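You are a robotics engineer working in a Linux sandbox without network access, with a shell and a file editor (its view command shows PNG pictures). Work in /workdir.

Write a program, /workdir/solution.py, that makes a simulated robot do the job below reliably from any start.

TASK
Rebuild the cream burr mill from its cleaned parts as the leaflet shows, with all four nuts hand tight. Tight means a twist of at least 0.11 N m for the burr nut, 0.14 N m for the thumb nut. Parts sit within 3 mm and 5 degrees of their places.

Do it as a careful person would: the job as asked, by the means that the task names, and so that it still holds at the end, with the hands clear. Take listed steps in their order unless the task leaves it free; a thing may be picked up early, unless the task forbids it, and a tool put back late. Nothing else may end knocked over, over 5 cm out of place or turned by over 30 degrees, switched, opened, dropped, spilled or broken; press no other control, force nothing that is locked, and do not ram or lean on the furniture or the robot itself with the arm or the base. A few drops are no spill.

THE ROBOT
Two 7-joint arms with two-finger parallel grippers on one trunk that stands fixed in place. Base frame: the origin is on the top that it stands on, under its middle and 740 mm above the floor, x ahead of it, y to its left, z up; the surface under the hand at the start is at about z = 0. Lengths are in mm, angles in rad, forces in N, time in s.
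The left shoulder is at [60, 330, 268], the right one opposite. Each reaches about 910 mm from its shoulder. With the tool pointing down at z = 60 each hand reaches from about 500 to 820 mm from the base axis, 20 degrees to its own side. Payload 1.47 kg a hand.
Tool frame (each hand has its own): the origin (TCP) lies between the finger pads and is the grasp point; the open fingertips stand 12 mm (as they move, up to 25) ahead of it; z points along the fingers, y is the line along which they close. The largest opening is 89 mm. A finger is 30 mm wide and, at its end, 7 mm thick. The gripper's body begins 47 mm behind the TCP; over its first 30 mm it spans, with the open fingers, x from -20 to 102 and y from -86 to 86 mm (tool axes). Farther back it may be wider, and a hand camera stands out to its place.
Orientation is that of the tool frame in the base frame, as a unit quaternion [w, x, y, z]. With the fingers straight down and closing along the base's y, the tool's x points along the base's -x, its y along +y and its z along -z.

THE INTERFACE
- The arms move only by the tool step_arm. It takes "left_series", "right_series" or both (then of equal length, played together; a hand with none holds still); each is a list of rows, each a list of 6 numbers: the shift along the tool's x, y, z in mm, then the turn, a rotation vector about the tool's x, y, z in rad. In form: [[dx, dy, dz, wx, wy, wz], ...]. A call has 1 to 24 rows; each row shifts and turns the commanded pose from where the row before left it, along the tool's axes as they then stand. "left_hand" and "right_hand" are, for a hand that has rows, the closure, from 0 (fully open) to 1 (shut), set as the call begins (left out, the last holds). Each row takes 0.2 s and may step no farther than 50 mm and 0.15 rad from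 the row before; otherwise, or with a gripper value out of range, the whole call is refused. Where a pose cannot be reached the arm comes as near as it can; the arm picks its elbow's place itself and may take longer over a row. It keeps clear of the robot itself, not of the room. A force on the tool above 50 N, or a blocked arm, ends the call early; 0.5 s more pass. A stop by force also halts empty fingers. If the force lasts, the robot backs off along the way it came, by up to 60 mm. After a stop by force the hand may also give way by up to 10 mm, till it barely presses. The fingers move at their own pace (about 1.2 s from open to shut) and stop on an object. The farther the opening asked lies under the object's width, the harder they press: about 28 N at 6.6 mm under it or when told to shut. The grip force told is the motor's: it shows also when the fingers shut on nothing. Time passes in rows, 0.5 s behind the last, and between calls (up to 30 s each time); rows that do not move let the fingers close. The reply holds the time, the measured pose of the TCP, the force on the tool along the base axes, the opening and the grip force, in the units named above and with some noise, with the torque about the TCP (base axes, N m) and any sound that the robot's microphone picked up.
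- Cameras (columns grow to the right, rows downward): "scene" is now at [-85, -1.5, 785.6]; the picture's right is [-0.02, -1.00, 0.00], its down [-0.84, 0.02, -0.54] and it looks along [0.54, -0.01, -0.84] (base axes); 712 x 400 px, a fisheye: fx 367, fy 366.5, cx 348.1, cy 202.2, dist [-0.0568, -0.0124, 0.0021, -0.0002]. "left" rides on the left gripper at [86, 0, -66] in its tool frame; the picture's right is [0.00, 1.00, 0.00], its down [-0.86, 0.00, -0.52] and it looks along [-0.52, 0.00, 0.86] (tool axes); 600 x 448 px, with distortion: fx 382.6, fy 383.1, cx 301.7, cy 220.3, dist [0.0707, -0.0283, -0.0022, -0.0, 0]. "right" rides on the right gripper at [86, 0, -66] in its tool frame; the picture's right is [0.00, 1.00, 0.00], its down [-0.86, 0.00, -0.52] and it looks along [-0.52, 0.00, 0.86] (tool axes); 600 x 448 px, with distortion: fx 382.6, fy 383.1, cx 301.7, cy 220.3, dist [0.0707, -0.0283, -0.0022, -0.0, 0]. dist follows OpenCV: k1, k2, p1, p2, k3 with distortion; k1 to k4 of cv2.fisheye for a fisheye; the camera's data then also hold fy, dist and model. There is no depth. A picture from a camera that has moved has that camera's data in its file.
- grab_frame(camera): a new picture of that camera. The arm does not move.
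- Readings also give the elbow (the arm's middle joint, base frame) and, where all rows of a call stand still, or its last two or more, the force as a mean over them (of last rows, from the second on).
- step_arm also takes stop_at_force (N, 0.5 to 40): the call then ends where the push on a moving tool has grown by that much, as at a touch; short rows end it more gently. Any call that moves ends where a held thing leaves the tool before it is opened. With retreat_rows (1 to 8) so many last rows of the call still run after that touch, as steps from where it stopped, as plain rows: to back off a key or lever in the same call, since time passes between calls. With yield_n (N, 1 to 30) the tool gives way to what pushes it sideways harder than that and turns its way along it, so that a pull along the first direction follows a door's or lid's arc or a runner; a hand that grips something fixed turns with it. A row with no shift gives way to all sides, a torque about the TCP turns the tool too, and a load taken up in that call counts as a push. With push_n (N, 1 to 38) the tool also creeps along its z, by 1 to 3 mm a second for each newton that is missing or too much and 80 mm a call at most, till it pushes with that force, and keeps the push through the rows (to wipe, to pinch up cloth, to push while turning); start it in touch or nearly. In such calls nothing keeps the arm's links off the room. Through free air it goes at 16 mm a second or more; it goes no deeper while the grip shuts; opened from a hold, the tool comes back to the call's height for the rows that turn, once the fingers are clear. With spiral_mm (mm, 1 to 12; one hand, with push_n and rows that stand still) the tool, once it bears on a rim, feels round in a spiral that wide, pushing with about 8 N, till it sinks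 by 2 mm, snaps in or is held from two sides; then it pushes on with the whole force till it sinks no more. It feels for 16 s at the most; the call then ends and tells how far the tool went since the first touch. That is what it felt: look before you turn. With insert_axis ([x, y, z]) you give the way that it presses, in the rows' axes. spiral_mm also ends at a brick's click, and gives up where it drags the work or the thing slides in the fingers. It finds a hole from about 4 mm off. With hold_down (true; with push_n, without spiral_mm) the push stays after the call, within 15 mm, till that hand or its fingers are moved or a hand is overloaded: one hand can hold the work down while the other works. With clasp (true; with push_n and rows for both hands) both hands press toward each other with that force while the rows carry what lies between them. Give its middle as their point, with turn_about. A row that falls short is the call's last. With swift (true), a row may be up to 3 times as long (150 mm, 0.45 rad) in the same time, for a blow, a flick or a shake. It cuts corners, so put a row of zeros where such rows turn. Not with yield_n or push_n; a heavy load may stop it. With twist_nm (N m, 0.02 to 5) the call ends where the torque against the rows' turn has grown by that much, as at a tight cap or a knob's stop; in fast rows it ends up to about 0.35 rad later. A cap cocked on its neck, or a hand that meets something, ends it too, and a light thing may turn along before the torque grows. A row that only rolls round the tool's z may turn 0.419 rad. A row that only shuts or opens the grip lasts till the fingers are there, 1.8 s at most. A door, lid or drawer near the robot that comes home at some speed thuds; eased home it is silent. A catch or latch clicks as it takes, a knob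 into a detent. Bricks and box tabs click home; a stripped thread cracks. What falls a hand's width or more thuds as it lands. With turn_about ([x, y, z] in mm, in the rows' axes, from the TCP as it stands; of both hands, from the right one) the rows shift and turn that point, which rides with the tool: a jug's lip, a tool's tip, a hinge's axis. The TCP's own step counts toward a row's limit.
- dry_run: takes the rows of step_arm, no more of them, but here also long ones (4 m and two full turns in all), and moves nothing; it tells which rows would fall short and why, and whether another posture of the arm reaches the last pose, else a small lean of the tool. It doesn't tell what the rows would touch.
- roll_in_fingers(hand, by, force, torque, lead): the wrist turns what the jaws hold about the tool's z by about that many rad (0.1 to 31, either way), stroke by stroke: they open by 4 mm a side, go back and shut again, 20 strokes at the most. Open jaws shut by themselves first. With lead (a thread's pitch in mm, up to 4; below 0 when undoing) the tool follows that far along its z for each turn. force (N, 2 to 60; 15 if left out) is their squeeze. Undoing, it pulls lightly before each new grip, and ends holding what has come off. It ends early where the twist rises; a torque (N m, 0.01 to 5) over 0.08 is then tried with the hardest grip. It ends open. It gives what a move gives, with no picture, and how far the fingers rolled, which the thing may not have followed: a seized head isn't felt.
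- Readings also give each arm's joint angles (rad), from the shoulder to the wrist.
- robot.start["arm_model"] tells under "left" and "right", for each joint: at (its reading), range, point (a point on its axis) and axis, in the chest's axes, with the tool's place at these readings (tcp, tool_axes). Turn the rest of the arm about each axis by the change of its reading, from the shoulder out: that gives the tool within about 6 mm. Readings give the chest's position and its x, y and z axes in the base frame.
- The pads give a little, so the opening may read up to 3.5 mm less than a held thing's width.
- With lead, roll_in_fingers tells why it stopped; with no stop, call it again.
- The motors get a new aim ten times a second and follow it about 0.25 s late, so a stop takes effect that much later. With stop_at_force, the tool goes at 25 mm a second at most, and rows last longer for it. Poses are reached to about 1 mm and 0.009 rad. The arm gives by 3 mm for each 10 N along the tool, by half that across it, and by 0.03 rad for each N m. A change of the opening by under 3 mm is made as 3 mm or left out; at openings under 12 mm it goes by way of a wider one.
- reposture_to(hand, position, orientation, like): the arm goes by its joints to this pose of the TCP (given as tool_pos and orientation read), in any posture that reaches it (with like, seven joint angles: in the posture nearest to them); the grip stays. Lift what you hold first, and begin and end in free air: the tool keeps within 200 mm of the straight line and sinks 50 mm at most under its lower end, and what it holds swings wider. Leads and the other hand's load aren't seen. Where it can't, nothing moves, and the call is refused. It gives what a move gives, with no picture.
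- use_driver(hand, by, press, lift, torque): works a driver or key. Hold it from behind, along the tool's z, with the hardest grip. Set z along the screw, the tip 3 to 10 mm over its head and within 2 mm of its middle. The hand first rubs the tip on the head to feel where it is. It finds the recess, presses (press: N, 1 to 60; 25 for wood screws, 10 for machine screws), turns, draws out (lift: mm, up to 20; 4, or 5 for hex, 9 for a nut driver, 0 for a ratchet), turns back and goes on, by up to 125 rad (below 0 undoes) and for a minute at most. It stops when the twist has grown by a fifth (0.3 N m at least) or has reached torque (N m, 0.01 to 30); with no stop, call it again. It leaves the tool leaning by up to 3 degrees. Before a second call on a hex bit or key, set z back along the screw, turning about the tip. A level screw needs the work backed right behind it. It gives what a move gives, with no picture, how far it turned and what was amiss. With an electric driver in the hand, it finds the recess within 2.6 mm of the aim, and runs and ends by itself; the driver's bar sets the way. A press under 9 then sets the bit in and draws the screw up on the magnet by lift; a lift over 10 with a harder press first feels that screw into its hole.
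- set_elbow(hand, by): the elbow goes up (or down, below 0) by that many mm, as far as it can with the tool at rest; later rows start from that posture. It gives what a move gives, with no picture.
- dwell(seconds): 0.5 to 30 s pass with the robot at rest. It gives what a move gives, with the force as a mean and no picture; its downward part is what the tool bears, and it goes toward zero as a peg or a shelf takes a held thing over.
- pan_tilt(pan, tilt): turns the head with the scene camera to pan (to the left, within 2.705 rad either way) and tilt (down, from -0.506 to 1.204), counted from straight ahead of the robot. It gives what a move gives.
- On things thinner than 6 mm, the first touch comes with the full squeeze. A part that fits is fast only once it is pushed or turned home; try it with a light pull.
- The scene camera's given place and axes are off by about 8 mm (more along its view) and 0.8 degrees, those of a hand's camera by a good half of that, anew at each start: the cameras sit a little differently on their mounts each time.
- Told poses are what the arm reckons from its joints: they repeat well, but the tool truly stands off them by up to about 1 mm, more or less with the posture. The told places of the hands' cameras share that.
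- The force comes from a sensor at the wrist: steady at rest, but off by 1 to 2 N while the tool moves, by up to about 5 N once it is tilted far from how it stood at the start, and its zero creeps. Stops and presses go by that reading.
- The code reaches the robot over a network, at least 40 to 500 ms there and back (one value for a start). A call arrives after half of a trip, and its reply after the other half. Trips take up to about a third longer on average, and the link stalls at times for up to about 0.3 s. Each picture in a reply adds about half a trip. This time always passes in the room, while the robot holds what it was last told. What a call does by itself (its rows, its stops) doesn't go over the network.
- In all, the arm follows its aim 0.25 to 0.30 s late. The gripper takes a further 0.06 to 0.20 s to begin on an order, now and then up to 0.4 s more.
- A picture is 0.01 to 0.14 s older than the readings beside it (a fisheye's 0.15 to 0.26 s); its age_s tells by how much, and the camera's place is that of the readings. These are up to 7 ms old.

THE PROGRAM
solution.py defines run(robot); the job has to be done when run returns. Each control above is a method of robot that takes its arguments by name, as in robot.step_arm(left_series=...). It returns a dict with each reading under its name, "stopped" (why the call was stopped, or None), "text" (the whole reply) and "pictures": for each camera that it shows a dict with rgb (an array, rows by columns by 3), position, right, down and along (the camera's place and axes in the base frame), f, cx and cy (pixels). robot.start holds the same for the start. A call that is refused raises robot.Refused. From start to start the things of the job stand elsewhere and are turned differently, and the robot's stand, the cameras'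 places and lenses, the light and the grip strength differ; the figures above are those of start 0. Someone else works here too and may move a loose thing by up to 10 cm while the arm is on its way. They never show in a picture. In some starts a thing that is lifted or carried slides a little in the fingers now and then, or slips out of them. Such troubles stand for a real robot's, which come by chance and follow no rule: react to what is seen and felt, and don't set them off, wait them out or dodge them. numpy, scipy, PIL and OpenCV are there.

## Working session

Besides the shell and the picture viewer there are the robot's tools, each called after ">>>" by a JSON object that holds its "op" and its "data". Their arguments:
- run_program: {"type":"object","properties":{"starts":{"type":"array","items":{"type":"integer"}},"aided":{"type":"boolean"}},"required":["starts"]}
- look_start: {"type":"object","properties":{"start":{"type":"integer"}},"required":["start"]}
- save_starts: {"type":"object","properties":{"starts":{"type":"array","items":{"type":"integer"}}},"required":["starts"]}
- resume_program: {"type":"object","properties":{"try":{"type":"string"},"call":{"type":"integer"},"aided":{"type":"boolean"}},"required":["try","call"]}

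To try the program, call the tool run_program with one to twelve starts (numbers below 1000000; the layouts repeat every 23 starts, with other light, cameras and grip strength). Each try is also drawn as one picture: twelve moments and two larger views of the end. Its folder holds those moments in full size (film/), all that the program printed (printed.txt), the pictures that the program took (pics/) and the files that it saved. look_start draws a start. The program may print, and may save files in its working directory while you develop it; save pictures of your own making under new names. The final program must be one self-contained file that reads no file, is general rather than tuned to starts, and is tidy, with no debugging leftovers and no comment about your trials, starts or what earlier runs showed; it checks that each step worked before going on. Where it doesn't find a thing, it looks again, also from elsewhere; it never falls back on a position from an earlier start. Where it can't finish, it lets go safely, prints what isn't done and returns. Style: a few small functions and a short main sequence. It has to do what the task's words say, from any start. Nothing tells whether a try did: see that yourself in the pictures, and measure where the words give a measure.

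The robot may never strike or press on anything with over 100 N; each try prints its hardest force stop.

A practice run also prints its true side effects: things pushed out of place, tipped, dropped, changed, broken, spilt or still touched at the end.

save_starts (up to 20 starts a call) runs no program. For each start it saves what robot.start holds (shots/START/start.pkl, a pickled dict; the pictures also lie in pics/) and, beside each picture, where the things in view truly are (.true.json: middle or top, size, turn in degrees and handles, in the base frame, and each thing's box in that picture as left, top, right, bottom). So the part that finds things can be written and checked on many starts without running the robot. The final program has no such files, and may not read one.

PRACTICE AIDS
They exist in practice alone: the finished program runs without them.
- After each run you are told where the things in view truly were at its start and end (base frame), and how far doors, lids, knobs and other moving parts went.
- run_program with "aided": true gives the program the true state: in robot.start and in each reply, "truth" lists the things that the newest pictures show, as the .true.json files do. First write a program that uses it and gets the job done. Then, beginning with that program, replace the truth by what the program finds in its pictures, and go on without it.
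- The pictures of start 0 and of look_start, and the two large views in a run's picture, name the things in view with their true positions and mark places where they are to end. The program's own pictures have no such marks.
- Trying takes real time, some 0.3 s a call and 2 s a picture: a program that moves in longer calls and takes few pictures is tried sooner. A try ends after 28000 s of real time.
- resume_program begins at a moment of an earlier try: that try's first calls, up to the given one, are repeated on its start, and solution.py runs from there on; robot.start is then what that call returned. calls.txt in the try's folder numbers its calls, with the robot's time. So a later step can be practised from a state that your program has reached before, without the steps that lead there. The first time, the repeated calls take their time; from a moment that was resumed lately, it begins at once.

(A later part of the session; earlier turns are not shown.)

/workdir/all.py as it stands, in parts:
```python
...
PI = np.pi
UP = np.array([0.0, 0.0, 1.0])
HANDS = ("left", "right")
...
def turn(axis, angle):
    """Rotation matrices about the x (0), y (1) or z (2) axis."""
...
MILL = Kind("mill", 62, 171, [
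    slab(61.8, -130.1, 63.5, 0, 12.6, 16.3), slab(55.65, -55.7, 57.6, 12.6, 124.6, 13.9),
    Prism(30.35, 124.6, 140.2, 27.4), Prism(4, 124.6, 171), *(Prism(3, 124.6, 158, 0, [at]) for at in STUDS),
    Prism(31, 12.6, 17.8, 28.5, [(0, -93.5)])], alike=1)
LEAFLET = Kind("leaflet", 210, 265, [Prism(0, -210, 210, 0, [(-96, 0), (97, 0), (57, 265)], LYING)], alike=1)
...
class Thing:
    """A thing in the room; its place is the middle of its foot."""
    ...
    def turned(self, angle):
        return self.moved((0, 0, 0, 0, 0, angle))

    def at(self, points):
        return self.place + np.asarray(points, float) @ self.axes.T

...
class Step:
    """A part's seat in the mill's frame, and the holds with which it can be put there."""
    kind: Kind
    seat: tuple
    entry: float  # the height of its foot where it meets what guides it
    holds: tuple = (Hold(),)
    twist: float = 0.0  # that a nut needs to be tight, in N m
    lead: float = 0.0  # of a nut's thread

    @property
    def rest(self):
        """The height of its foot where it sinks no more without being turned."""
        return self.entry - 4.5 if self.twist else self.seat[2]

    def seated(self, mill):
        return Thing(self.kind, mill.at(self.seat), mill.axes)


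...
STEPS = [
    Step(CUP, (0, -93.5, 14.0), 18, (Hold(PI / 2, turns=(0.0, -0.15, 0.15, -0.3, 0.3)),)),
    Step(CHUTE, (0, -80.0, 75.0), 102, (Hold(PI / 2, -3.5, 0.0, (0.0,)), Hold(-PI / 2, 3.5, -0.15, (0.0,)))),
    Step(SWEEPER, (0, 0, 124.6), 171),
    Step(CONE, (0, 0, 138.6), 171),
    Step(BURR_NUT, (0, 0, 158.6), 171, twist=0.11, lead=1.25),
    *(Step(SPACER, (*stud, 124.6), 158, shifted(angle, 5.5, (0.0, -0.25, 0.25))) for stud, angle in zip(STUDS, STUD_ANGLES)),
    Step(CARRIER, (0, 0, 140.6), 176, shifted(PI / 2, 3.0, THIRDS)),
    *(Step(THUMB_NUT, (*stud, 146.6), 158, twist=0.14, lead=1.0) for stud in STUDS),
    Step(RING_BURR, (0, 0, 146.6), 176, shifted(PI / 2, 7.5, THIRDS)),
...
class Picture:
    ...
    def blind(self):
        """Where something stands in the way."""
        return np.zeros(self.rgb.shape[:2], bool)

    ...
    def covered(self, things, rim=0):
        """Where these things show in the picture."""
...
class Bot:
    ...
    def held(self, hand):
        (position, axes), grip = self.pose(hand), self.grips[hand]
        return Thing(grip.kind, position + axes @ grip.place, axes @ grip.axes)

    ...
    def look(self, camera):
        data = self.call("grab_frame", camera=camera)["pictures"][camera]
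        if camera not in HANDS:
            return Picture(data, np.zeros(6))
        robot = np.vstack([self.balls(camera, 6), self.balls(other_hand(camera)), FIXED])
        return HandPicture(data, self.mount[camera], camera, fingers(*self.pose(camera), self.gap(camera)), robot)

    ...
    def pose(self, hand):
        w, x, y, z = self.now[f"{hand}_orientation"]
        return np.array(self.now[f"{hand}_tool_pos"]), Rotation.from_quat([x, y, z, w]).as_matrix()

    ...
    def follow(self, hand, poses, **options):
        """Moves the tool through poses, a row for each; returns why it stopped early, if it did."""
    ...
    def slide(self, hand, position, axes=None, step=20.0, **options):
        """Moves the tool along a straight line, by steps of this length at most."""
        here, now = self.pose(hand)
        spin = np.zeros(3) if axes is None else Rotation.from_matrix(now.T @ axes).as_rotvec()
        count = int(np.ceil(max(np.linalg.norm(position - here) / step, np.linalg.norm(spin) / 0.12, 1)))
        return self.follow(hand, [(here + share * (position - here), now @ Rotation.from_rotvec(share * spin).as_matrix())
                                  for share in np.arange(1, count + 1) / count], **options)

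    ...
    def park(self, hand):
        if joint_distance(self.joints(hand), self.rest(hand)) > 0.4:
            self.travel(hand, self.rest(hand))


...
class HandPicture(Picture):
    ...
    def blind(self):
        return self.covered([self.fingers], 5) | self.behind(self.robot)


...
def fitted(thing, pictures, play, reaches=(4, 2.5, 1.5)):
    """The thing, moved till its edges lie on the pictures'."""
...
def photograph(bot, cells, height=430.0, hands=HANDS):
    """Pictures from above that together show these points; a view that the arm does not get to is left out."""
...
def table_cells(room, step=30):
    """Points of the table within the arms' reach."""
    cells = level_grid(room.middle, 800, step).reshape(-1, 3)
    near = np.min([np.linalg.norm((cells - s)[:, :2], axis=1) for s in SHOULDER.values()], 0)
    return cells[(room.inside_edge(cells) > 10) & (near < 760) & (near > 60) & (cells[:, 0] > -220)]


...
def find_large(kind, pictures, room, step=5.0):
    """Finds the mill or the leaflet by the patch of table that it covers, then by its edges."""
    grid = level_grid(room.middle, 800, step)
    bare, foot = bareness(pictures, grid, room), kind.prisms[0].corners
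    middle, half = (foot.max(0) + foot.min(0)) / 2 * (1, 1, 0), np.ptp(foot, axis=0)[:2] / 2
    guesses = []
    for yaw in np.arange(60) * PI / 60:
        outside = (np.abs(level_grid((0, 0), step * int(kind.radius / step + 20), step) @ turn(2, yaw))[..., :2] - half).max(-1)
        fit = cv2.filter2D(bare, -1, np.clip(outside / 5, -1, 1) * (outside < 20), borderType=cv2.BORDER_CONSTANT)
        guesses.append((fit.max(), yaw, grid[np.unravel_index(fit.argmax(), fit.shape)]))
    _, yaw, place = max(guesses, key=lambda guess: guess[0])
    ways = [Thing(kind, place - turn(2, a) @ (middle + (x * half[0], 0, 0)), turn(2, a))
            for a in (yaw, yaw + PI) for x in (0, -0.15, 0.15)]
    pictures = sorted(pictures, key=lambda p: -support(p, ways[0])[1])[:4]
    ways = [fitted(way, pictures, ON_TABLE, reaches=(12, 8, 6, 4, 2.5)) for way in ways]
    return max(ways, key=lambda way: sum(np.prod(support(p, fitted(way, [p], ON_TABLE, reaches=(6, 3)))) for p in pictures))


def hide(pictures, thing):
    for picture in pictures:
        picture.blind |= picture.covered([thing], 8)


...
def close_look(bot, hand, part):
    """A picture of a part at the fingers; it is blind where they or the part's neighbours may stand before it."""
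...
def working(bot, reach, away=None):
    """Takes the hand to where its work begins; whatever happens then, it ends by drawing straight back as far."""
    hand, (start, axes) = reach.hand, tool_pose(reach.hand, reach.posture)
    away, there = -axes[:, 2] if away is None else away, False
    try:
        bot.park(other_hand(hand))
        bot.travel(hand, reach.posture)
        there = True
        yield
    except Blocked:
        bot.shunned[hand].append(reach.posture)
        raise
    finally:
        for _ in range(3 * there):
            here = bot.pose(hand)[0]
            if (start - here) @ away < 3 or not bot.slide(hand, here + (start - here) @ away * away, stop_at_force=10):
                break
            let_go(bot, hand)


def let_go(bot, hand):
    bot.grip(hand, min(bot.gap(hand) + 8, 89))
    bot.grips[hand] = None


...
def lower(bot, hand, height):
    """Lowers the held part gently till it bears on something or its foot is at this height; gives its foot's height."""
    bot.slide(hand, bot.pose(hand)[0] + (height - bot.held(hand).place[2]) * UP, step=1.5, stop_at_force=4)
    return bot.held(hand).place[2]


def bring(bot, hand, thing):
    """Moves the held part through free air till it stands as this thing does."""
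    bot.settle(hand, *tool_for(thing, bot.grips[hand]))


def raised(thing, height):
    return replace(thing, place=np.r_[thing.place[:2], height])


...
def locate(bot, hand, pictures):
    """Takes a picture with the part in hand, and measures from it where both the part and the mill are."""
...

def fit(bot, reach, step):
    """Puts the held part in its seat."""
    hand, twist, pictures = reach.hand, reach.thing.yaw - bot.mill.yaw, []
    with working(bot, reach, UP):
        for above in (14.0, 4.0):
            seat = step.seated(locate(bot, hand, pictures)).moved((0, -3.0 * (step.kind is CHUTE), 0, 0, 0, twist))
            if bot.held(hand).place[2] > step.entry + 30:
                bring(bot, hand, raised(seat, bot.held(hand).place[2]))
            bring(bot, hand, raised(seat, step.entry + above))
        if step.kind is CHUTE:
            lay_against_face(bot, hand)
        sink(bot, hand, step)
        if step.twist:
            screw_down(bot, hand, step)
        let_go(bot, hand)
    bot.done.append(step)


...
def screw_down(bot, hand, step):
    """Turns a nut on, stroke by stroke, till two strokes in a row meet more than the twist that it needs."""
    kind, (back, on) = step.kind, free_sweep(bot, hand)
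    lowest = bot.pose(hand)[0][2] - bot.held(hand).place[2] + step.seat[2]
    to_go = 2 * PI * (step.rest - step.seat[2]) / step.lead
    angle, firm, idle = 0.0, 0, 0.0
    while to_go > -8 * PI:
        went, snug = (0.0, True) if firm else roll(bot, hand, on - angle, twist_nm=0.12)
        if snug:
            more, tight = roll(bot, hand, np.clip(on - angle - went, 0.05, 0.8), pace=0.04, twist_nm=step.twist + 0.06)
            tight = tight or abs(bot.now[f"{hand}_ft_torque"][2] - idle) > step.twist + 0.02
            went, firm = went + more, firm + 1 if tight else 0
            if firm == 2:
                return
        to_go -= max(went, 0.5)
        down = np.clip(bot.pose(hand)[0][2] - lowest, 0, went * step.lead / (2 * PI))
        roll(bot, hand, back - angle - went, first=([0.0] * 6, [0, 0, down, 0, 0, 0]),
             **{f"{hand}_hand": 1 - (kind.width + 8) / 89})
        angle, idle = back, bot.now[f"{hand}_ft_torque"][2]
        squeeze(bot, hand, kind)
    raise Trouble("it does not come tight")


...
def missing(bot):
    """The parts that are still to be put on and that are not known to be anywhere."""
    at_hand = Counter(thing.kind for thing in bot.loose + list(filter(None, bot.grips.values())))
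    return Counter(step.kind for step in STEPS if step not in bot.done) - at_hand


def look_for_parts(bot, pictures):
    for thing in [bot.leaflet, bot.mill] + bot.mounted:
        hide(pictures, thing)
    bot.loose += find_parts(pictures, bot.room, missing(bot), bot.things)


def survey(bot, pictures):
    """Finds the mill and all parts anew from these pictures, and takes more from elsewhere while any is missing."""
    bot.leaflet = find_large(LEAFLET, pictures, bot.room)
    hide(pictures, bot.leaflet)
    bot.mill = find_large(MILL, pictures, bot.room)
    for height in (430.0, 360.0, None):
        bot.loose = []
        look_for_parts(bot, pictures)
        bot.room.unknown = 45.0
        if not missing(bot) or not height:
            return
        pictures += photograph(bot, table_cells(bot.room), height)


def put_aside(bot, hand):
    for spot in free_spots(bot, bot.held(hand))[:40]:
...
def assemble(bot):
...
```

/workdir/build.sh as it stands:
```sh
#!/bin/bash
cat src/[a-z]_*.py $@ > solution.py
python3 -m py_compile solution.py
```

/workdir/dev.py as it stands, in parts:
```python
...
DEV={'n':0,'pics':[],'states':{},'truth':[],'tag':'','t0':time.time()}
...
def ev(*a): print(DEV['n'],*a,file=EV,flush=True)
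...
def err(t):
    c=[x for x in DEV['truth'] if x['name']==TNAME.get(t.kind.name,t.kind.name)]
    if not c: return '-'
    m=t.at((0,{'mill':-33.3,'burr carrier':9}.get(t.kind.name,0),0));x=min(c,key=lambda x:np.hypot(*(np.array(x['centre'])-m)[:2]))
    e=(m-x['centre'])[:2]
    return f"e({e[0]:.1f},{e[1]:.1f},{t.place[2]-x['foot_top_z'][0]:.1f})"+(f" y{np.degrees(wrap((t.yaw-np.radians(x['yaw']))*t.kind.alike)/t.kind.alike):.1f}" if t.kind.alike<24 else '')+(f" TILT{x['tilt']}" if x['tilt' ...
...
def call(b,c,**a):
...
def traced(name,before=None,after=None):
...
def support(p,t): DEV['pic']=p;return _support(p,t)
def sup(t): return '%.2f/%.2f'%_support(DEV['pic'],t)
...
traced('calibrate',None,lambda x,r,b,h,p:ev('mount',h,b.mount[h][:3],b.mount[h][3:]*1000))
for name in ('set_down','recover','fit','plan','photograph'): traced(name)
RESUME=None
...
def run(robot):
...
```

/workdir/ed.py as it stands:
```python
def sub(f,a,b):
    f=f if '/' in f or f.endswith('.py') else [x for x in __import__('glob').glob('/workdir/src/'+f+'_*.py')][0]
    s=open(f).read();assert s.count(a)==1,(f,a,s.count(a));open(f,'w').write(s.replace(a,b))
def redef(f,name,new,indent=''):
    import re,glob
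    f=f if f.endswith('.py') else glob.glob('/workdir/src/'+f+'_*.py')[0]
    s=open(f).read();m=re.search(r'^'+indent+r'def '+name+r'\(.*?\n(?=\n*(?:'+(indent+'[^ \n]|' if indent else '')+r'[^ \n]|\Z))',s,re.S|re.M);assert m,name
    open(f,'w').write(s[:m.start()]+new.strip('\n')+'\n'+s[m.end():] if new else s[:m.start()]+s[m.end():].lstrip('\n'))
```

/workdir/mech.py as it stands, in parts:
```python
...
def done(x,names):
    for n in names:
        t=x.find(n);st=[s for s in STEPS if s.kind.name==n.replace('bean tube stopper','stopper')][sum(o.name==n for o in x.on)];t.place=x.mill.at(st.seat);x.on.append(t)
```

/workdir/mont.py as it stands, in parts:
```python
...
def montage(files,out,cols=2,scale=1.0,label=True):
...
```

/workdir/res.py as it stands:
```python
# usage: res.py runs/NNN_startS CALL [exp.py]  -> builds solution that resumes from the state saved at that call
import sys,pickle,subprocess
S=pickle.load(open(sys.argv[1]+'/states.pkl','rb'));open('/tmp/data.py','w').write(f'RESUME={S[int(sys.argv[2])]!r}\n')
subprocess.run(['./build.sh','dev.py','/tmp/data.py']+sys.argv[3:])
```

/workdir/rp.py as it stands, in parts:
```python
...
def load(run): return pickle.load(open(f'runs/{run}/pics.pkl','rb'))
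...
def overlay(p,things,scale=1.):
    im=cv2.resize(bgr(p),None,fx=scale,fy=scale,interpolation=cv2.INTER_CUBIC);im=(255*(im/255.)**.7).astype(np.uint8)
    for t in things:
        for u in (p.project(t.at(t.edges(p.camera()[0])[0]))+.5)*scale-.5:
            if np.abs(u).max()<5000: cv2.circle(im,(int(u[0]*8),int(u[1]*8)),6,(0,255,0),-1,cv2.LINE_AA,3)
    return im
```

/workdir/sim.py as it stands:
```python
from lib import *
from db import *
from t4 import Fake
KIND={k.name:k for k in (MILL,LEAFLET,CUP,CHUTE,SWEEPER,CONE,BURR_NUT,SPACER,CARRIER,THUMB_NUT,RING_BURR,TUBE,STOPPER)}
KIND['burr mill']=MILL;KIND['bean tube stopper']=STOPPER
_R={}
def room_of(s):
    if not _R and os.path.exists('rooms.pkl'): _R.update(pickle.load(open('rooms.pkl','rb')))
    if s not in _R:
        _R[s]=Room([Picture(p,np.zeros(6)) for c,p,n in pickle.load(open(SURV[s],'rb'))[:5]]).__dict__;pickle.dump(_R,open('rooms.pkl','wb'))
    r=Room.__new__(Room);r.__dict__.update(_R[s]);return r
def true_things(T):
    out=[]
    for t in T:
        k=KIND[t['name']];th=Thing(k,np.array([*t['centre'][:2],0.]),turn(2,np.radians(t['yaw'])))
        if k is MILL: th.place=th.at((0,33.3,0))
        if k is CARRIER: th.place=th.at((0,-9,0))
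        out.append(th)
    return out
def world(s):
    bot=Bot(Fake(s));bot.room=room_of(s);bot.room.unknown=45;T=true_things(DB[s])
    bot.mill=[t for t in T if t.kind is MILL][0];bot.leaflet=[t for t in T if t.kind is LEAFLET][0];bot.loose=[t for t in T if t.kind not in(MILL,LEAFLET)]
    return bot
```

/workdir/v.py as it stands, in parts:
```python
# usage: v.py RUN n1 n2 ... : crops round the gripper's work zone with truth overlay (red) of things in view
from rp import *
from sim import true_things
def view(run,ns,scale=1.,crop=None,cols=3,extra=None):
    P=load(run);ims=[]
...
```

```bash
cd /workdir && python3 - <<'E'
from ed import *
sub('c','''    lead: float = 0.0  # of a nut's thread

    @property
    def rest(self):
        """The height of its foot where it sinks no more without being turned."""
        return self.entry - 4.5 if self.twist else self.seat[2]
''','''    lead: float = 0.0  # of a nut's thread
    thread: float = 0.0  # how far a nut has to be screwed down

    @property
    def rest(self):
        """The height of its foot where it sinks no more without being turned."""
        return self.seat[2] + self.thread
''')
sub('c','twist=0.11, lead=1.25)','twist=0.11, lead=1.25, thread=7.9)')
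sub('c','twist=0.14, lead=1.0)','twist=0.14, lead=0.75, thread=3.0)')
sub('k','to_go = 2 * PI * (step.rest - step.seat[2]) / step.lead','to_go = 2 * PI * step.thread / step.lead')
sub('i','''    ways = [Thing(kind, place - turn(2, a) @ (middle + (x * half[0], 0, 0)), turn(2, a))
            for a in (yaw, yaw + PI) for x in (0, -0.15, 0.15)]
''','''    ways = [Thing(kind, place - turn(2, a) @ (middle + (x * half[0], 0, 0)), turn(2, a))
            for a in (yaw, yaw + PI) for x in (0, -0.15, 0.15)]
    if kind is LEAFLET:  # its stand is alike from both sides, but its print faces the work
        ways = [way for way in ways if (room.middle - way.place) @ way.axes[:, 1] < 60]
''')
redef('l','survey','''
def survey(bot, pictures):
    """Finds the mill and all parts anew from these pictures, and takes more from elsewhere while any is missing."""
    bot.leaflet = bot.leaflet or find_large(LEAFLET, pictures, bot.room)
    hide(pictures, bot.leaflet)
    bot.mill = find_large(MILL, pictures, bot.room)
    bot.call("pan_tilt", pan=float(np.arctan2(bot.mill.place[1], bot.mill.place[0] + 85)), tilt=0.9)
    for height in (430.0, 360.0, None):
        bot.loose = []
        look_for_parts(bot, pictures)
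        bot.room.unknown = 45.0
        if not missing(bot) or not height:
            return
        pictures += photograph(bot, table_cells(bot.room), height)
''')
sub('k','''        let_go(bot, hand)
    bot.done.append(step)
''','''        let_go(bot, hand)
    check_seat(bot, hand, step.seated(bot.mill).turned(twist))
    bot.done.append(step)
''')
sub('k','''def fit(bot, reach, step):''','''def check_seat(bot, hand, part):
    picture = close_look(bot, hand, part)
    return fitted(part, [picture], np.array([1.5, 1.5, 1.5, 0, 0, 0.02]))


def fit(bot, reach, step):''')
sub('dev.py',"for name in ('set_down'","traced('check_seat',None,lambda x,r,b,h,p:(support(DEV['last'],r),ev('  seat',r.place-p.place,err(r),sup(r))))\n_cl=close_look\ndef close_look(*a): DEV['last']=_cl(*a);return DEV['last']\nfor name in ('set_down'")
E
cat > exp.py <<'E'
def resumed(b):
    b.call("pan_tilt", pan=float(np.arctan2(b.mill.place[1], b.mill.place[0] + 85)), tilt=0.9)
    assemble(b)
    for h in HANDS: b.park(h)
E
python3 res.py runs/029_start2 711 exp.py; grep -c . runs/029_start2/calls.txt; sed -n '709,713p' runs/029_start2/calls.txt | cut -c1-150
```

```text
1745
709 1322.9 s step_arm
710 1324.2 s step_arm
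711 1327.0 s step_arm
712 1328.8 s step_arm
713 1330.5 s reposture_to
```

>>> {"op": "resume_program", "data": {"try": "029_start2", "call": 711, "aided": true}}

```text
start 2: the program ran to its end; ended at 1878 s after 262 calls; force stops 0; side effects: none; picture: runs/030_start2/film.png
truly, at the start (base frame, mm): burr mill middle [416.0, -218.0, 86.0], turned -106.0 degrees; dosing cup middle [135.0, -108.0, 26.0], turned -9.0 degrees; chute middle [544.0, -63.0, 17.0], turned 77.0 degrees; sweeper wheel middle [317.0, -91.0, 7.0], turned -90.0 degrees; cone burr middle [184.0, -222.0, 10.0], turned 46.0 degrees; burr carrier middle [354.0, -415.0, 8.0], turned 48.0 degrees; spacer middle [448.0, -506.0, 8.0], turned 155.0 degrees; bean tube middle [422.0, 234.0, 35.0], turned -76.0 degrees; bean tube stopper middle [328.0, 176.0, 15.0], turned 106.0 degrees; burr nut middle [177.0, 42.0, 9.0], turned 14.0 degrees; thumb nut middle [374.0, -593.0, 13.0], turned 116.0 degrees; thumb nut middle [363.0, -646.0, 13.0], turned 77.0 degrees; leaflet middle [583.0, -607.0, 133.0], turned -93.0 degrees
truly, at the end (base frame, mm): burr mill middle [415.0, -219.0, 86.0], turned -106.0 degrees; dosing cup middle [356.0, -202.0, 40.0], turned -125.0 degrees; chute middle [370.0, -207.0, 92.0], turned -106.0 degrees; sweeper wheel middle [447.0, -228.0, 132.0], turned -91.0 degrees; cone burr middle [447.0, -228.0, 149.0], turned 86.0 degrees; burr carrier middle [440.0, -234.0, 149.0], turned 134.0 degrees; ring burr middle [447.0, -227.0, 157.0], turned 127.0 degrees; spacer middle [490.0, -241.0, 133.0], turned -84.0 degrees; spacer middle [416.0, -259.0, 133.0], turned -114.0 degrees; bean tube middle [447.0, -227.0, 192.0], turned -120.0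 degrees; bean tube stopper middle [448.0, -227.0, 234.0], turned 62.0 degrees; burr nut middle [447.0, -228.0, 168.0], turned 133.0 degrees; thumb nut middle [415.0, -259.0, 158.0], turned 177.0 degrees; thumb nut middle [489.0, -240.0, 158.0], turned 59.0 degrees; thumb nut middle [436.0, -185.0, 158.0], turned 150.0 degrees
```

```bash
cd /workdir && grep -v "  spot\|  mill" runs/030_start2/ev.txt | cut -c1-170 | head -120
```

```text
712 STEP 10 thumb nut t=1330 real=494
712  take right pitch 0.0 cost 0.2 [ 365.6 -645.5]
724  took 22.1 22.9 [-1.2  0.  -0.2]
732   grip [ 0.1 -0.2  0.1] e(-0.6,1.1,0.1) 0.46/0.66
736   grip [ 0.  -0.1 -0.3] e(-0.1,0.4,-0.3) 0.55/0.67
738   lower [-37.3 -21.7 156.4] F [-0.5 -0.1  0.7]
740   lower [-36.3 -21.5 149.4] F [-0.5  0.4  0.9]
775   screwed 35 calls Tz -0.01
778   seat [-0.3 -1.5 -0.9] e(-1.6,1.6,-0.3) 0.61/1.00
778 STEP 11 thumb nut t=1466 real=789
778  take right pitch 0.0 cost 0.4 [ 180.6 -694.7]
794  took 22.1 23.9 [-2.  -0.2  0. ]
803   grip [ 0.2  0.1 -0.4] e(-0.3,0.8,-0.2) 0.47/0.67
806   grip [ 0.2  0.1 -0.2] e(0.3,1.1,-0.4) TILT1 0.39/0.66
808   lower [ 38.3 -20.8 156. ] F [-0.6  0.2  1. ]
810   lower [ 39.3 -19.8 149.2] F [-0.6  0.2  0.7]
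845   screwed 35 calls Tz 0.02
848   seat [ 0.4 -2.  -0.4] e(-0.6,1.4,0.2) 0.55/1.00
848 STEP 12 ring burr t=1613 real=1102
848  take left pitch -0.3 cost 0.5 [ 235.8 -388.2]
863  took 49.0 22.7 [ 0.2 -0.3  0.4]
869   grip [-0.6  0.6  0.5] e(0.2,-0.4,0.6) 0.52/0.91
871   lower 0.6115941434841048 F [0.  0.2 0.5]
873  take left pitch 0.0 cost 0.1 [ 226.1 -135.2]
884  took 49.0 22.6 [-0.1 -0.1  0.2]
892   grip [ 0.3 -0.5  1.3] e(-0.2,0.2,1.3) 0.53/0.84
895   grip [ 0.1 -0.2 -0.1] e(-0.3,0.2,1.1) 0.47/0.84
898   lower [  0.1  -1.3 156.2] F [-1.6 -0.8 -0.5]
900   lower [ -0.5  -1.8 150.8] F [-1.3 -0.2  1. ]
902   lower [ -0.2  -1.5 145.2] F [-1.1 -0.5  1. ]
905   seat [-0.1 -0.9  0.7] e(1.6,-0.9,2.3) TILT12 0.24/1.00
905 STEP 13 bean tube t=1733 real=1311
905  take right pitch 0.0 cost 0.4 [421.3 238.7]
921  took 58.1 25.6 [-0.5 -0.1  0.4]
930   grip [ 0.1  0.1 -0. ] e(-0.0,1.5,-0.1) 0.45/0.57
933   grip [ 0.1 -0.2  0.1] e(0.4,0.7,0.5) 0.44/0.57
935   lower [ -0.1  -0.4 166.3] F [-0.8  0.2  0.4]
937   lower [ -1.3   0.1 157.7] F [-1.4 -0.1  0.8]
940   seat [-1.2  0.1 -1. ] e(-0.2,0.1,-0.4) TILT3 0.23/1.00
940 STEP 14 stopper t=1807 real=1468
940  take right pitch 0.0 cost 0.3 [327.5 178.9]
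954  took 19.7 21.8 [-0.5  0.1  0.2]
962   grip [-0.1 -0.3 -0.2] e(0.1,0.6,-0.2) 0.32/0.67
964   grip [-0.1  0.1  0.1] e(0.2,0.7,-0.1) 0.30/0.68
966   lower [ -0.3   0.1 224.8] F [-0.3  0.7 -0.8]
968   lower [ -0.6  -0.7 216.5] F [-0.5 -0.2  0.2]
971   seat [-0.7  1.  -0.3] e(0.3,0.7,-0.7) 0.45/0.92
973 END real=1626 cpu=9
```

View /workdir/runs/030_start2/film.png

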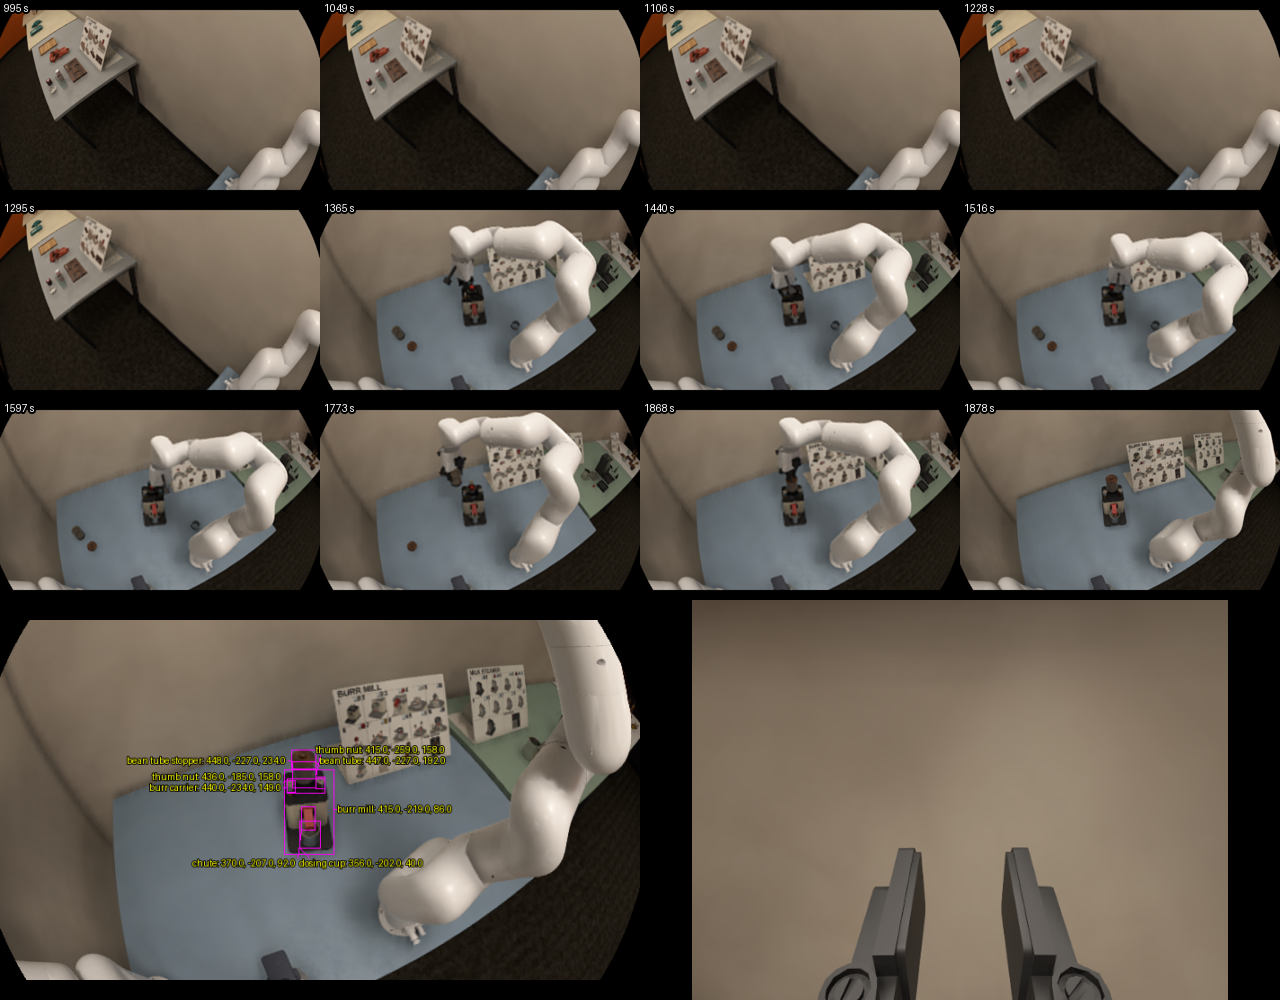

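```bash
cd /workdir && cat > a_.py <<'E'
from v import *
P=load('030_start2')
for n in (905,933,940,971):
    r=min(P,key=lambda r:abs(r['n']-n))
    print(n,[(t['name'][:9],t['foot_top_z'],t['tilt']) for t in r['now']['truth'] if t['foot_top_z'][0]>100])
view('030_start2',[895,905,933,940,964,971],1.,(120,100,480,448),3)
E
python3 a_.py; awk '$1>=896 && $1<=904 || $1>=934 && $1<=939' runs/030_start2/log.txt | sed "s/step_arm//; s/'[a-z]*_series'://; s/0.0, 0.0, //; s/ q \[.*\]//; s/stopped (right hand)//" | cut -c1-290
```

```text
905 [('sweeper w', [125.0, 139.0], 0), ('cone burr', [139.0, 159.0], 0), ('burr carr', [141.0, 157.0], 0), ('ring burr', [145.0, 178.0], 12), ('spacer', [125.0, 141.0], 0), ('spacer', [125.0, 141.0], 0), ('spacer', [125.0, 141.0], 0), ('burr nut', [159.0, 176.0], 0), ('thumb nut', [146.0, 171.0], 0), ('thumb nut', [146.0, 171.0], 0), ('thumb nut', [146.0, 171.0], 0)]
933 [('sweeper w', [125.0, 139.0], 0), ('cone burr', [139.0, 159.0], 0), ('burr carr', [141.0, 157.0], 0), ('ring burr', [145.0, 178.0], 12), ('spacer', [125.0, 141.0], 0), ('spacer', [125.0, 141.0], 0), ('spacer', [125.0, 141.0], 0), ('bean tube', [189.0, 259.0], 0), ('burr nut', [159.0, 176.0], 0), ('thumb nut', [146.0, 171.0], 0), ('thumb nut', [146.0, 171.0], 0), ('thumb nut', [146.0, 171.0], 0)]
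940 [('sweeper w', [125.0, 139.0], 0), ('cone burr', [139.0, 159.0], 0), ('burr carr', [141.0, 157.0], 0), ('ring burr', [146.0, 168.0], 0), ('spacer', [125.0, 141.0], 0), ('spacer', [125.0, 141.0], 0), ('spacer', [125.0, 141.0], 0), ('bean tube', [156.0, 230.0], 3), ('burr nut', [159.0, 176.0], 0), ('thumb nut', [146.0, 171.0], 0), ('thumb nut', [146.0, 171.0], 0), ('thumb nut', [146.0, 171.0], 0)]
971 [('sweeper w', [125.0, 139.0], 0), ('cone burr', [139.0, 159.0], 0), ('burr carr', [141.0, 157.0], 0), ('ring burr', [146.0, 168.0], 0), ('spacer', [125.0, 141.0], 0), ('spacer', [125.0, 141.0], 0), ('spacer', [125.0, 141.0], 0), ('bean tube', [157.0, 227.0], 0), ('bean tube', [219.0, 249.0], 0), ('burr nut', [159.0, 176.0], 0), ('thumb nut', [146.0, 171.0], 0), ('thumb nut', [146.0, 171.0], 0), ('thumb nut', [146.0, 171.0], 0)]
896 1697.0  { (1, [0.09, 0.21, 9.16, 0.0]), 'stop_at_force': 6} [ -6.   -4.3 215. ] F [-0.2  0.1 -0.7] Tz 0.0 gap 49.0 22.7 
897 1698.0  { (1, [-0.77, -0.54, -0.24, 0.0]), 'stop_at_force': 6} [ -7.4  -4.2 215.5] F [-0.7 -0.2 -0.2] Tz 0.0 gap 49.0 22.7 
898 1702.8  { (24, [-0.1, -0.01, 35.71, 0.0]), 'stop_at_force': 4} [ -6.9  -5.6 191.4] F [-1.6 -0.8 -0.5] Tz 0.0 gap 49.0 22.7 stopped in row 20 (left hand): the force on the tool changed by as much as was asked; the commanded pose now lies on the row's line, as far along as the tool got
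899 1707.9  { (6, [0.0, 0.0, 0.0, 0.0]), 'push_n': 8, 'spiral_mm': 3} [ -7.5  -6.1 186. ] F [-1.  -1.1 -0.1] Tz 0.01 gap 49.0 22.4 | stopped in row 6 (left hand): it sank and bears again, or is held from two sides
900 1709.5  { (7, [-0.03, 0.02, 9.19, 0.0]), 'stop_at_force': 4} [ -7.4  -6.2 186. ] F [-1.3 -0.2  1. ] Tz 0.01 gap 49.0 22.4 stopped in row 4 (left hand): the force on the tool changed by as much as was asked; the commanded pose now lies on the row's line, as far along as the tool got
901 1727.0  { (6, [0.0, 0.0, 0.0, 0.0]), 'push_n': 8, 'spiral_mm': 5} [ -7.4  -6.2 180.3] F [-1.9 -6.4  4.1] Tz -0.06 gap 49.0 27.4
902 1728.7  { (3, [-0.05, -0.03, 3.57, 0.0]), 'stop_at_force': 4} [ -7.4  -6.3 180.3] F [-1.1 -0.5  1. ] Tz 0.0 gap 49.0 27.9 stopped in row 3 (left hand): the force on the tool changed by as much as was asked; the commanded pose now lies on the row's line, as far along as the tool got
903 1730.2  { (1, [0.0, 0.0, 0.0, 0.0]), 'left_hand': 0.3595505617977528} [ -7.5  -6.3 180.1] F [-0.5  0.3  0.4] Tz 0.01 gap 57.1 0.1 
904 1733.1  { (3, [0.79, 0.18, -51.76, 0.0]), 'stop_at_force': 10} [ -7.1  -6.5 231.6] F [-0.7  0.1  0.4] Tz 0.01 gap 57.1 0.1 
934 1781.0  { (1, [-0.38, -0.38, 9.52, -0.0]), 'stop_at_force': 6} [  0.1  -0.8 240.3] F [-0.7  0.3 -0.5] Tz 0.03 gap 58.1 25.3 
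935 1784.3  { (19, [-0.16, -0.08, 28.12, 0.0]), 'stop_at_force': 4} [ -0.3  -0.5 226.9] F [-0.8  0.2  0.4] Tz 0.02 gap 58.1 25.0 stopped in row 12 (right hand): the force on the tool changed by as much as was asked; the commanded pose now lies on the row's line, as far along as the tool go
936 1801.7  { (6, [0.0, 0.0, 0.0, 0.0]), 'push_n': 8, 'spiral_mm': 3} [ -1.2  -1.6 218.7] F [-6.3 -1.1  9.1] Tz 0.03 gap 58.1 24.4
937 1803.3  { (5, [-0.1, -0.06, 6.52, 0.0]), 'stop_at_force': 4} [ -1.5  -0.7 218.3] F [-1.4 -0.1  0.8] Tz 0.02 gap 58.1 24.9 stopped in row 4 (right hand): the force on the tool changed by as much as was asked; the commanded pose now lies on the row's line, as far along as the tool got
938 1805.0  { (1, [0.0, 0.0, 0.0, 0.0]), 'right_hand': 0.2573033707865169} [ -1.   -1.6 218.5] F [-1.3  0.3  0. ] Tz 0.02 gap 66.0 0.0 
939 1807.4  { (2, [0.44, 0.13, -37.43, 0.0]), 'stop_at_force': 10} [ -0.8  -1.5 256. ] F [-1.1  0.3  0.2] Tz 0.02 gap 66.0 0.0 
```

View /tmp/v.png

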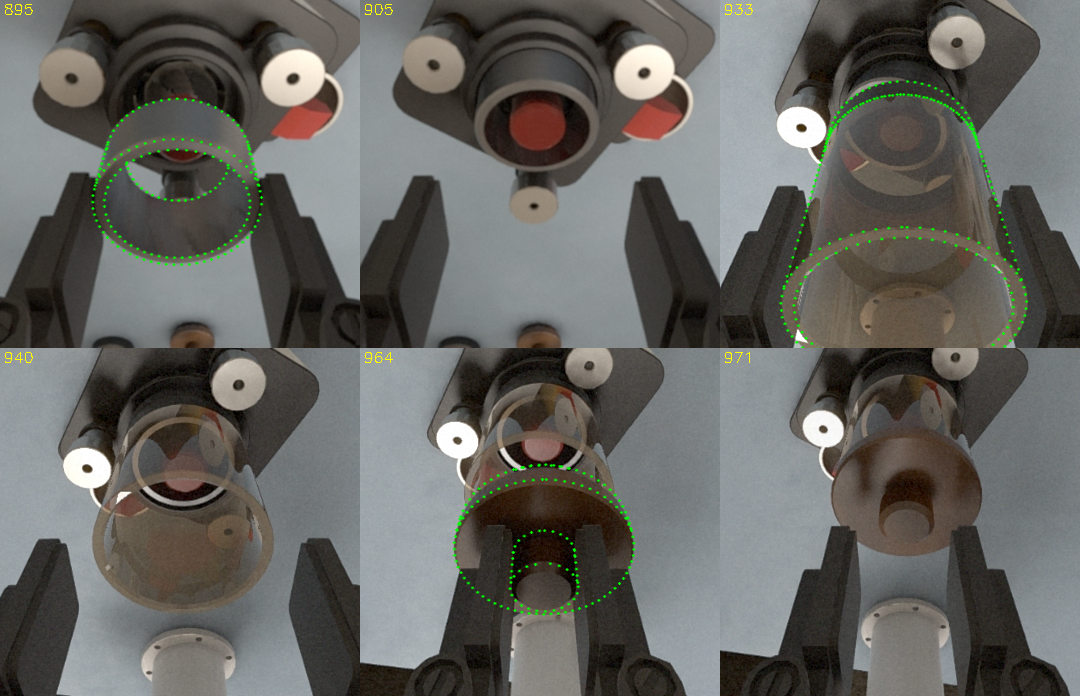

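```bash
cd /workdir
cat > exp.py <<'E'
def stir(bot,hand,depth,ax_,ay_,turns=4,per=6):
    p,axes=bot.pose(hand);n=turns*per;k=np.arange(1,n+1);size=np.clip(np.minimum(k/2,(n-k)/3),0,1)
    pts=p+(np.c_[ax_*np.cos(2*PI*k/per),ay_*np.sin(2*PI*k/per),0*k]*size[:,None])@axes.T-np.outer(k/n*depth,UP)
    return bot.follow(hand,[(x,axes) for x in pts],stop_at_force=16)
def tr(b,h,name):
    b.look(h);t=[x for x in DEV['truth'] if x['name']==name][0];m=[x for x in DEV['truth'] if x['name']=='burr mill'][0]
    return f"{t['foot_top_z']} t{t['tilt']} mill{m['centre'][:2]}"
def resumed(b):
    h='left';step=STEPS[12];pics=[]
    b.now.update(b.robot.dwell(seconds=.5))
    for ax_,ay_ in ((2.0,1.4),(1.3,1.0)):
      for e in ((0,0),(1.2,0),(-1.2,0),(0,1.2),(0,-1.2),(1.4,1.4),(-1.4,1.4),(-1.4,-1.4),(1.4,-1.4)):
        pics=[];m=locate(b,h,pics);seat=replace(step.seated(m),axes=turn(2,b.held(h).yaw));ax=b.pose(h)[1]
        seat.place=seat.place+ax@np.array([*e,0])
        bring(b,h,raised(seat,162));bring(b,h,raised(seat,158.1))
        s=stir(b,h,5,ax_,ay_);F=np.array(b.now[h+'_ft_force']);a=tr(b,h,'ring burr')
        z=lower(b,h,143);c=tr(b,h,'ring burr')
        ev('TRY',ax_,e,'stop' if s else '',F,a,'| z',round(z,1),c)
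        b.slide(h,b.pose(h)[0]+(166-z)*UP,step=5,stop_at_force=15)
        if ' t0' not in c and ' t1 ' not in c:
            seat.place=seat.place+ax@np.array([-e[0],3.5-e[1],0]);bring(b,h,raised(seat,166))
            b.slide(h,b.pose(h)[0]-13*UP,step=1,stop_at_force=7);ev('  relevel',tr(b,h,'ring burr'))
        b.slide(h,b.pose(h)[0]+(182-b.held(h).place[2])*UP,step=10,stop_at_force=15)
E
cat > res.py <<'E'
# usage: res.py runs/NNN_startS CALL [exp.py]  -> builds solution that resumes from the state saved at that call (step start or a picture)
import sys,pickle,subprocess
S=pickle.load(open(sys.argv[1]+'/states.pkl','rb'));n=int(sys.argv[2])
s=S[n] if n in S else [r for r in pickle.load(open(sys.argv[1]+'/pics.pkl','rb')) if r['n']<=n][-1]['state']
s=dict(s,n=n);open('/tmp/data.py','w').write(f'RESUME={s!r}\n')
subprocess.run(['./build.sh','dev.py','/tmp/data.py']+sys.argv[3:])
E
python3 res.py runs/030_start2 896 exp.py; sed -n '894,897p' runs/030_start2/calls.txt
```

```text
894 1695.1 s step_arm
895 1695.5 s grab_frame
896 1697.0 s step_arm
897 1698.0 s step_arm
```

>>> {"op": "resume_program", "data": {"try": "030_start2", "call": 896, "aided": true}}

```text
start 2: the program ran to its end; ended at 2077 s after 225 calls; force stops 0; side effects: bg ring is still touched; picture: runs/031_start2/film.png
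truly, at the start (base frame, mm): burr mill middle [416.0, -218.0, 86.0], turned -106.0 degrees; dosing cup middle [135.0, -108.0, 26.0], turned -9.0 degrees; chute middle [544.0, -63.0, 17.0], turned 77.0 degrees; sweeper wheel middle [317.0, -91.0, 7.0], turned -90.0 degrees; cone burr middle [184.0, -222.0, 10.0], turned 46.0 degrees; burr carrier middle [354.0, -415.0, 8.0], turned 48.0 degrees; spacer middle [448.0, -506.0, 8.0], turned 155.0 degrees; bean tube middle [422.0, 234.0, 35.0], turned -76.0 degrees; bean tube stopper middle [328.0, 176.0, 15.0], turned 106.0 degrees; burr nut middle [177.0, 42.0, 9.0], turned 14.0 degrees; thumb nut middle [374.0, -593.0, 13.0], turned 116.0 degrees; thumb nut middle [363.0, -646.0, 13.0], turned 77.0 degrees; leaflet middle [583.0, -607.0, 133.0], turned -93.0 degrees
truly, at the end (base frame, mm): burr mill middle [415.0, -219.0, 86.0], turned -106.0 degrees; dosing cup middle [356.0, -202.0, 40.0], turned -125.0 degrees; chute middle [370.0, -207.0, 92.0], turned -106.0 degrees; sweeper wheel middle [447.0, -228.0, 132.0], turned -91.0 degrees; cone burr middle [447.0, -228.0, 149.0], turned 87.0 degrees; burr carrier middle [440.0, -235.0, 149.0], turned 134.0 degrees; ring burr middle [445.0, -228.0, 197.0], turned 121.0 degrees; spacer middle [490.0, -241.0, 133.0], turned -84.0 degrees; spacer middle [416.0, -259.0, 133.0], turned -114.0 degrees; bean tube middle [422.0, 234.0, 35.0], turned -76.0 degrees; bean tube stopper middle [328.0, 176.0, 15.0], turned 106.0 degrees; burr nut middle [447.0, -228.0, 168.0], turned 133.0 degrees; thumb nut middle [415.0, -259.0, 158.0], turned 177.0 degrees; thumb nut middle [489.0, -240.0, 158.0], turned 59.0 degrees; thumb nut middle [436.0, -185.0, 158.0], turned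 150.0 degrees; leaflet middle [583.0, -607.0, 133.0], turned -93.0 degrees
```

```bash
cd /workdir && grep "TRY\|relevel\|  x\|!\|END\|Error" runs/031_start2/ev.txt | cut -c1-170 | sed 's/\.0\b//g'; grep "  grip\|  mill" runs/031_start2/ev.txt | head -8
```

```text
903 TRY 2 (0, 0)  [-3.2  0.6  0.3] [152, 175] t2 mill[415, -219] | z 150.4 [148, 172] t2 mill[415, -219]
907   relevel [154, 178] t2 mill[415, -219]
915 TRY 2 (1.2, 0)  [-3.2  1.2  0.3] [152, 175] t1 mill[415, -219] | z 147.1 [146, 168] t0 mill[415, -219]
925 TRY 2 (-1.2, 0)  [-2.7 -1.9  3.8] [152, 179] t4 mill[415, -219] | z 150.8 [146, 180] t11 mill[415, -219]
929   relevel [149, 183] t11 mill[415, -219]
938 TRY 2 (0, 1.2)  [-0.4  0.3 -0.3] [152, 185] t11 mill[415, -219] | z 149.8 [148, 181] t11 mill[415, -219]
943   relevel [152, 184] t10 mill[415, -219]
951 TRY 2 (0, -1.2)  [-0.8  0.5  0.4] [152, 184] t10 mill[415, -219] | z 152.9 [151, 184] t10 mill[415, -219]
955   relevel [152, 184] t10 mill[415, -219]
965 TRY 2 (1.4, 1.4)  [-0.6  0.5 -0.7] [151, 183] t10 mill[415, -219] | z 146.5 [145, 177] t9 mill[415, -219]
970   relevel [152, 183] t9 mill[415, -219]
978 TRY 2 (-1.4, 1.4)  [-0.7  0.1 -0.3] [152, 183] t9 mill[415, -219] | z 150.2 [149, 181] t9 mill[415, -219]
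982   relevel [152, 184] t9 mill[415, -219]
991 TRY 2 (-1.4, -1.4)  [-0.4  0.2 -0.8] [153, 184] t8 mill[415, -219] | z 152.3 [152, 182] t8 mill[415, -219]
996   relevel [153, 183] t8 mill[415, -219]
1005 TRY 2 (1.4, -1.4)  [-3.1  3.5  2.3] [155, 182] t5 mill[415, -219] | z 154.1 [155, 182] t4 mill[415, -219]
1010   relevel [154, 181] t5 mill[415, -219]
1019 TRY 1.3 (0, 0)  [-0.6  0.3 -0.7] [153, 180] t5 mill[415, -219] | z 151.3 [151, 178] t6 mill[415, -219]
1023   relevel [154, 182] t6 mill[415, -219]
1031 TRY 1.3 (1.2, 0)  [-4.1  3.1  3.1] [154, 180] t3 mill[415, -219] | z 153.9 [155, 178] t1 mill[415, -219]
1042 TRY 1.3 (-1.2, 0)  [-1.8 -1.7  2.1] [154, 179] t2 mill[415, -219] | z 152.8 [150, 181] t8 mill[415, -219]
1046   relevel [153, 182] t6 mill[415, -219]
1054 TRY 1.3 (0, 1.2)  [-0.5  0.6 -0.7] [152, 181] t7 mill[415, -219] | z 151.1 [147, 181] t11 mill[415, -219]
1058   relevel [151, 184] t10 mill[415, -219]
1066 TRY 1.3 (0, -1.2)  [-1.9  1.9  2.1] [153, 185] t10 mill[415, -219] | z 152.9 [154, 183] t7 mill[415, -219]
1070   relevel [153, 183] t7 mill[415, -219]
1078 TRY 1.3 (1.4, 1.4)  [-0.6  1.1 -0.3] [154, 184] t7 mill[415, -219] | z 152.7 [154, 183] t6 mill[415, -219]
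1082   relevel [154, 183] t6 mill[415, -219]
1090 TRY 1.3 (-1.4, 1.4)  [-0.7  0.5 -0.4] [154, 183] t6 mill[415, -219] | z 149.7 [150, 180] t8 mill[415, -219]
1094   relevel [153, 183] t8 mill[415, -219]
1103 TRY 1.3 (-1.4, -1.4)  [-0.7  0.2 -0.3] [155, 185] t8 mill[415, -219] | z 151.5 [152, 182] t8 mill[415, -219]
1107   relevel [153, 183] t7 mill[415, -219]
1115 TRY 1.3 (1.4, -1.4)  [-1.   1.4  0. ] [155, 185] t7 mill[415, -219] | z 154 [155, 185] t7 mill[415, -219]
1119   relevel [155, 184] t7 mill[415, -219]
1120 END real=1358 cpu=6
897   grip [ 0.1 -0.1 -0.1] e(0.3,0.6,0.8) 0.48/0.84
897   mill [-0.2 -0.   0.2] e(1.5,1.4,0.2) y-0.4 0.69/0.36
909   grip [ 0.4 -0.  -0.1] e(-0.2,0.7,1.5) TILT2 0.44/0.84
909   mill [0.1 0.  0.1] e(1.6,1.4,0.1) y-0.4 0.67/0.37
918   grip [-0.2 -0.   0.4] e(0.1,0.2,1.9) 0.48/0.82
918   mill [-0.2 -0.   0.2] e(1.4,1.4,0.2) y-0.4 0.69/0.36
931   grip [ 0.  0. -4.] e(0.1,0.2,2.4) TILT11 0.18/0.90
931   mill [0.3 0.2 0.1] e(1.7,1.5,0.1) y-0.4 0.68/0.35
```

```bash
cd /workdir && cat > a_.py <<'E'
from v import *
P=load('031_start2');ims=[]
for n in (897,909,918):
    b,p=at(P,n);h='left';p=close_look(b,h,b.held(h));ax=b.pose(h)[1]
    held=fitted(b.held(h),[p],np.array([1,1,3,.05,.05,0]));hide([p],held)
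    out=[]
    for k in (8,9,10,11,4):
        t=STEPS[k].seated(b.mill);p2=copy.copy(p) if 0 else p
        old=p.blind.copy()
        if k==8:
            for j in (9,10,11): p.blind|=p.covered([STEPS[j].seated(b.mill)],3)
        for pz in (.01,3):
            f=fitted(t,[p],np.array([3,3,pz,0,0,.03]),(6,4,2.5,1.5));out.append(f'{(f.place-t.place)@ax}{support(p,f)[0]:.2f}')
        p.blind=old
        if k==8: c=f
    print(n,'held',(held.place-b.held(h).place)@ax,np.degrees(held.axes[:,2]@ax)[:2],*out[:-2])
    ims.append(overlay(p,[held,c]+[STEPS[j].seated(b.mill) for j in (9,10,11)],3)[330:1200,420:1380])
b,p=at(P,913);print([r['n'] for r in P[:8]])
ims=[ims[0],overlay(p,[],3)[330:1200,420:1380]]
montage(ims,'/tmp/v.png',2,.75)
E
python3 a_.py
```

```text
897 held [ 0.4 -0.2 -0.2] [-0.3  0.8] [-0.3  0.6  0. ]0.36 [-0.1  0.6 -0.5]0.36 [0.1 1.1 0. ]0.58 [-0.1  1.   0.4]0.58 [0. 0. 0.]0.00 [0. 0. 0.]0.00 [0.2 1.5 0. ]0.55 [-0.6  2.2  1.9]0.62
909 held [ 0.4 -0.3 -0.2] [-1.5  0.6] [-0.3  0.3  0. ]0.36 [-0.2  0.4 -0.4]0.37 [0.  0.8 0. ]0.59 [-0.1  0.7  0.3]0.59 [0. 0. 0.]0.00 [0. 0. 0.]0.00 [0.2 1.3 0. ]0.56 [-0.6  1.9  1.9]0.63
918 held [ 0.   0.1 -0.4] [-0.1  0.9] [-0.4  0.6  0. ]0.34 [-0.1  0.7 -0.7]0.34 [0.  1.1 0. ]0.56 [-0.1  1.   0.2]0.56 [0. 0. 0.]0.00 [0. 0. 0.]0.00 [0.2 1.6 0. ]0.55 [-0.6  2.2  1.9]0.62
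[897, 901, 903, 907, 909, 913, 915, 918]
```

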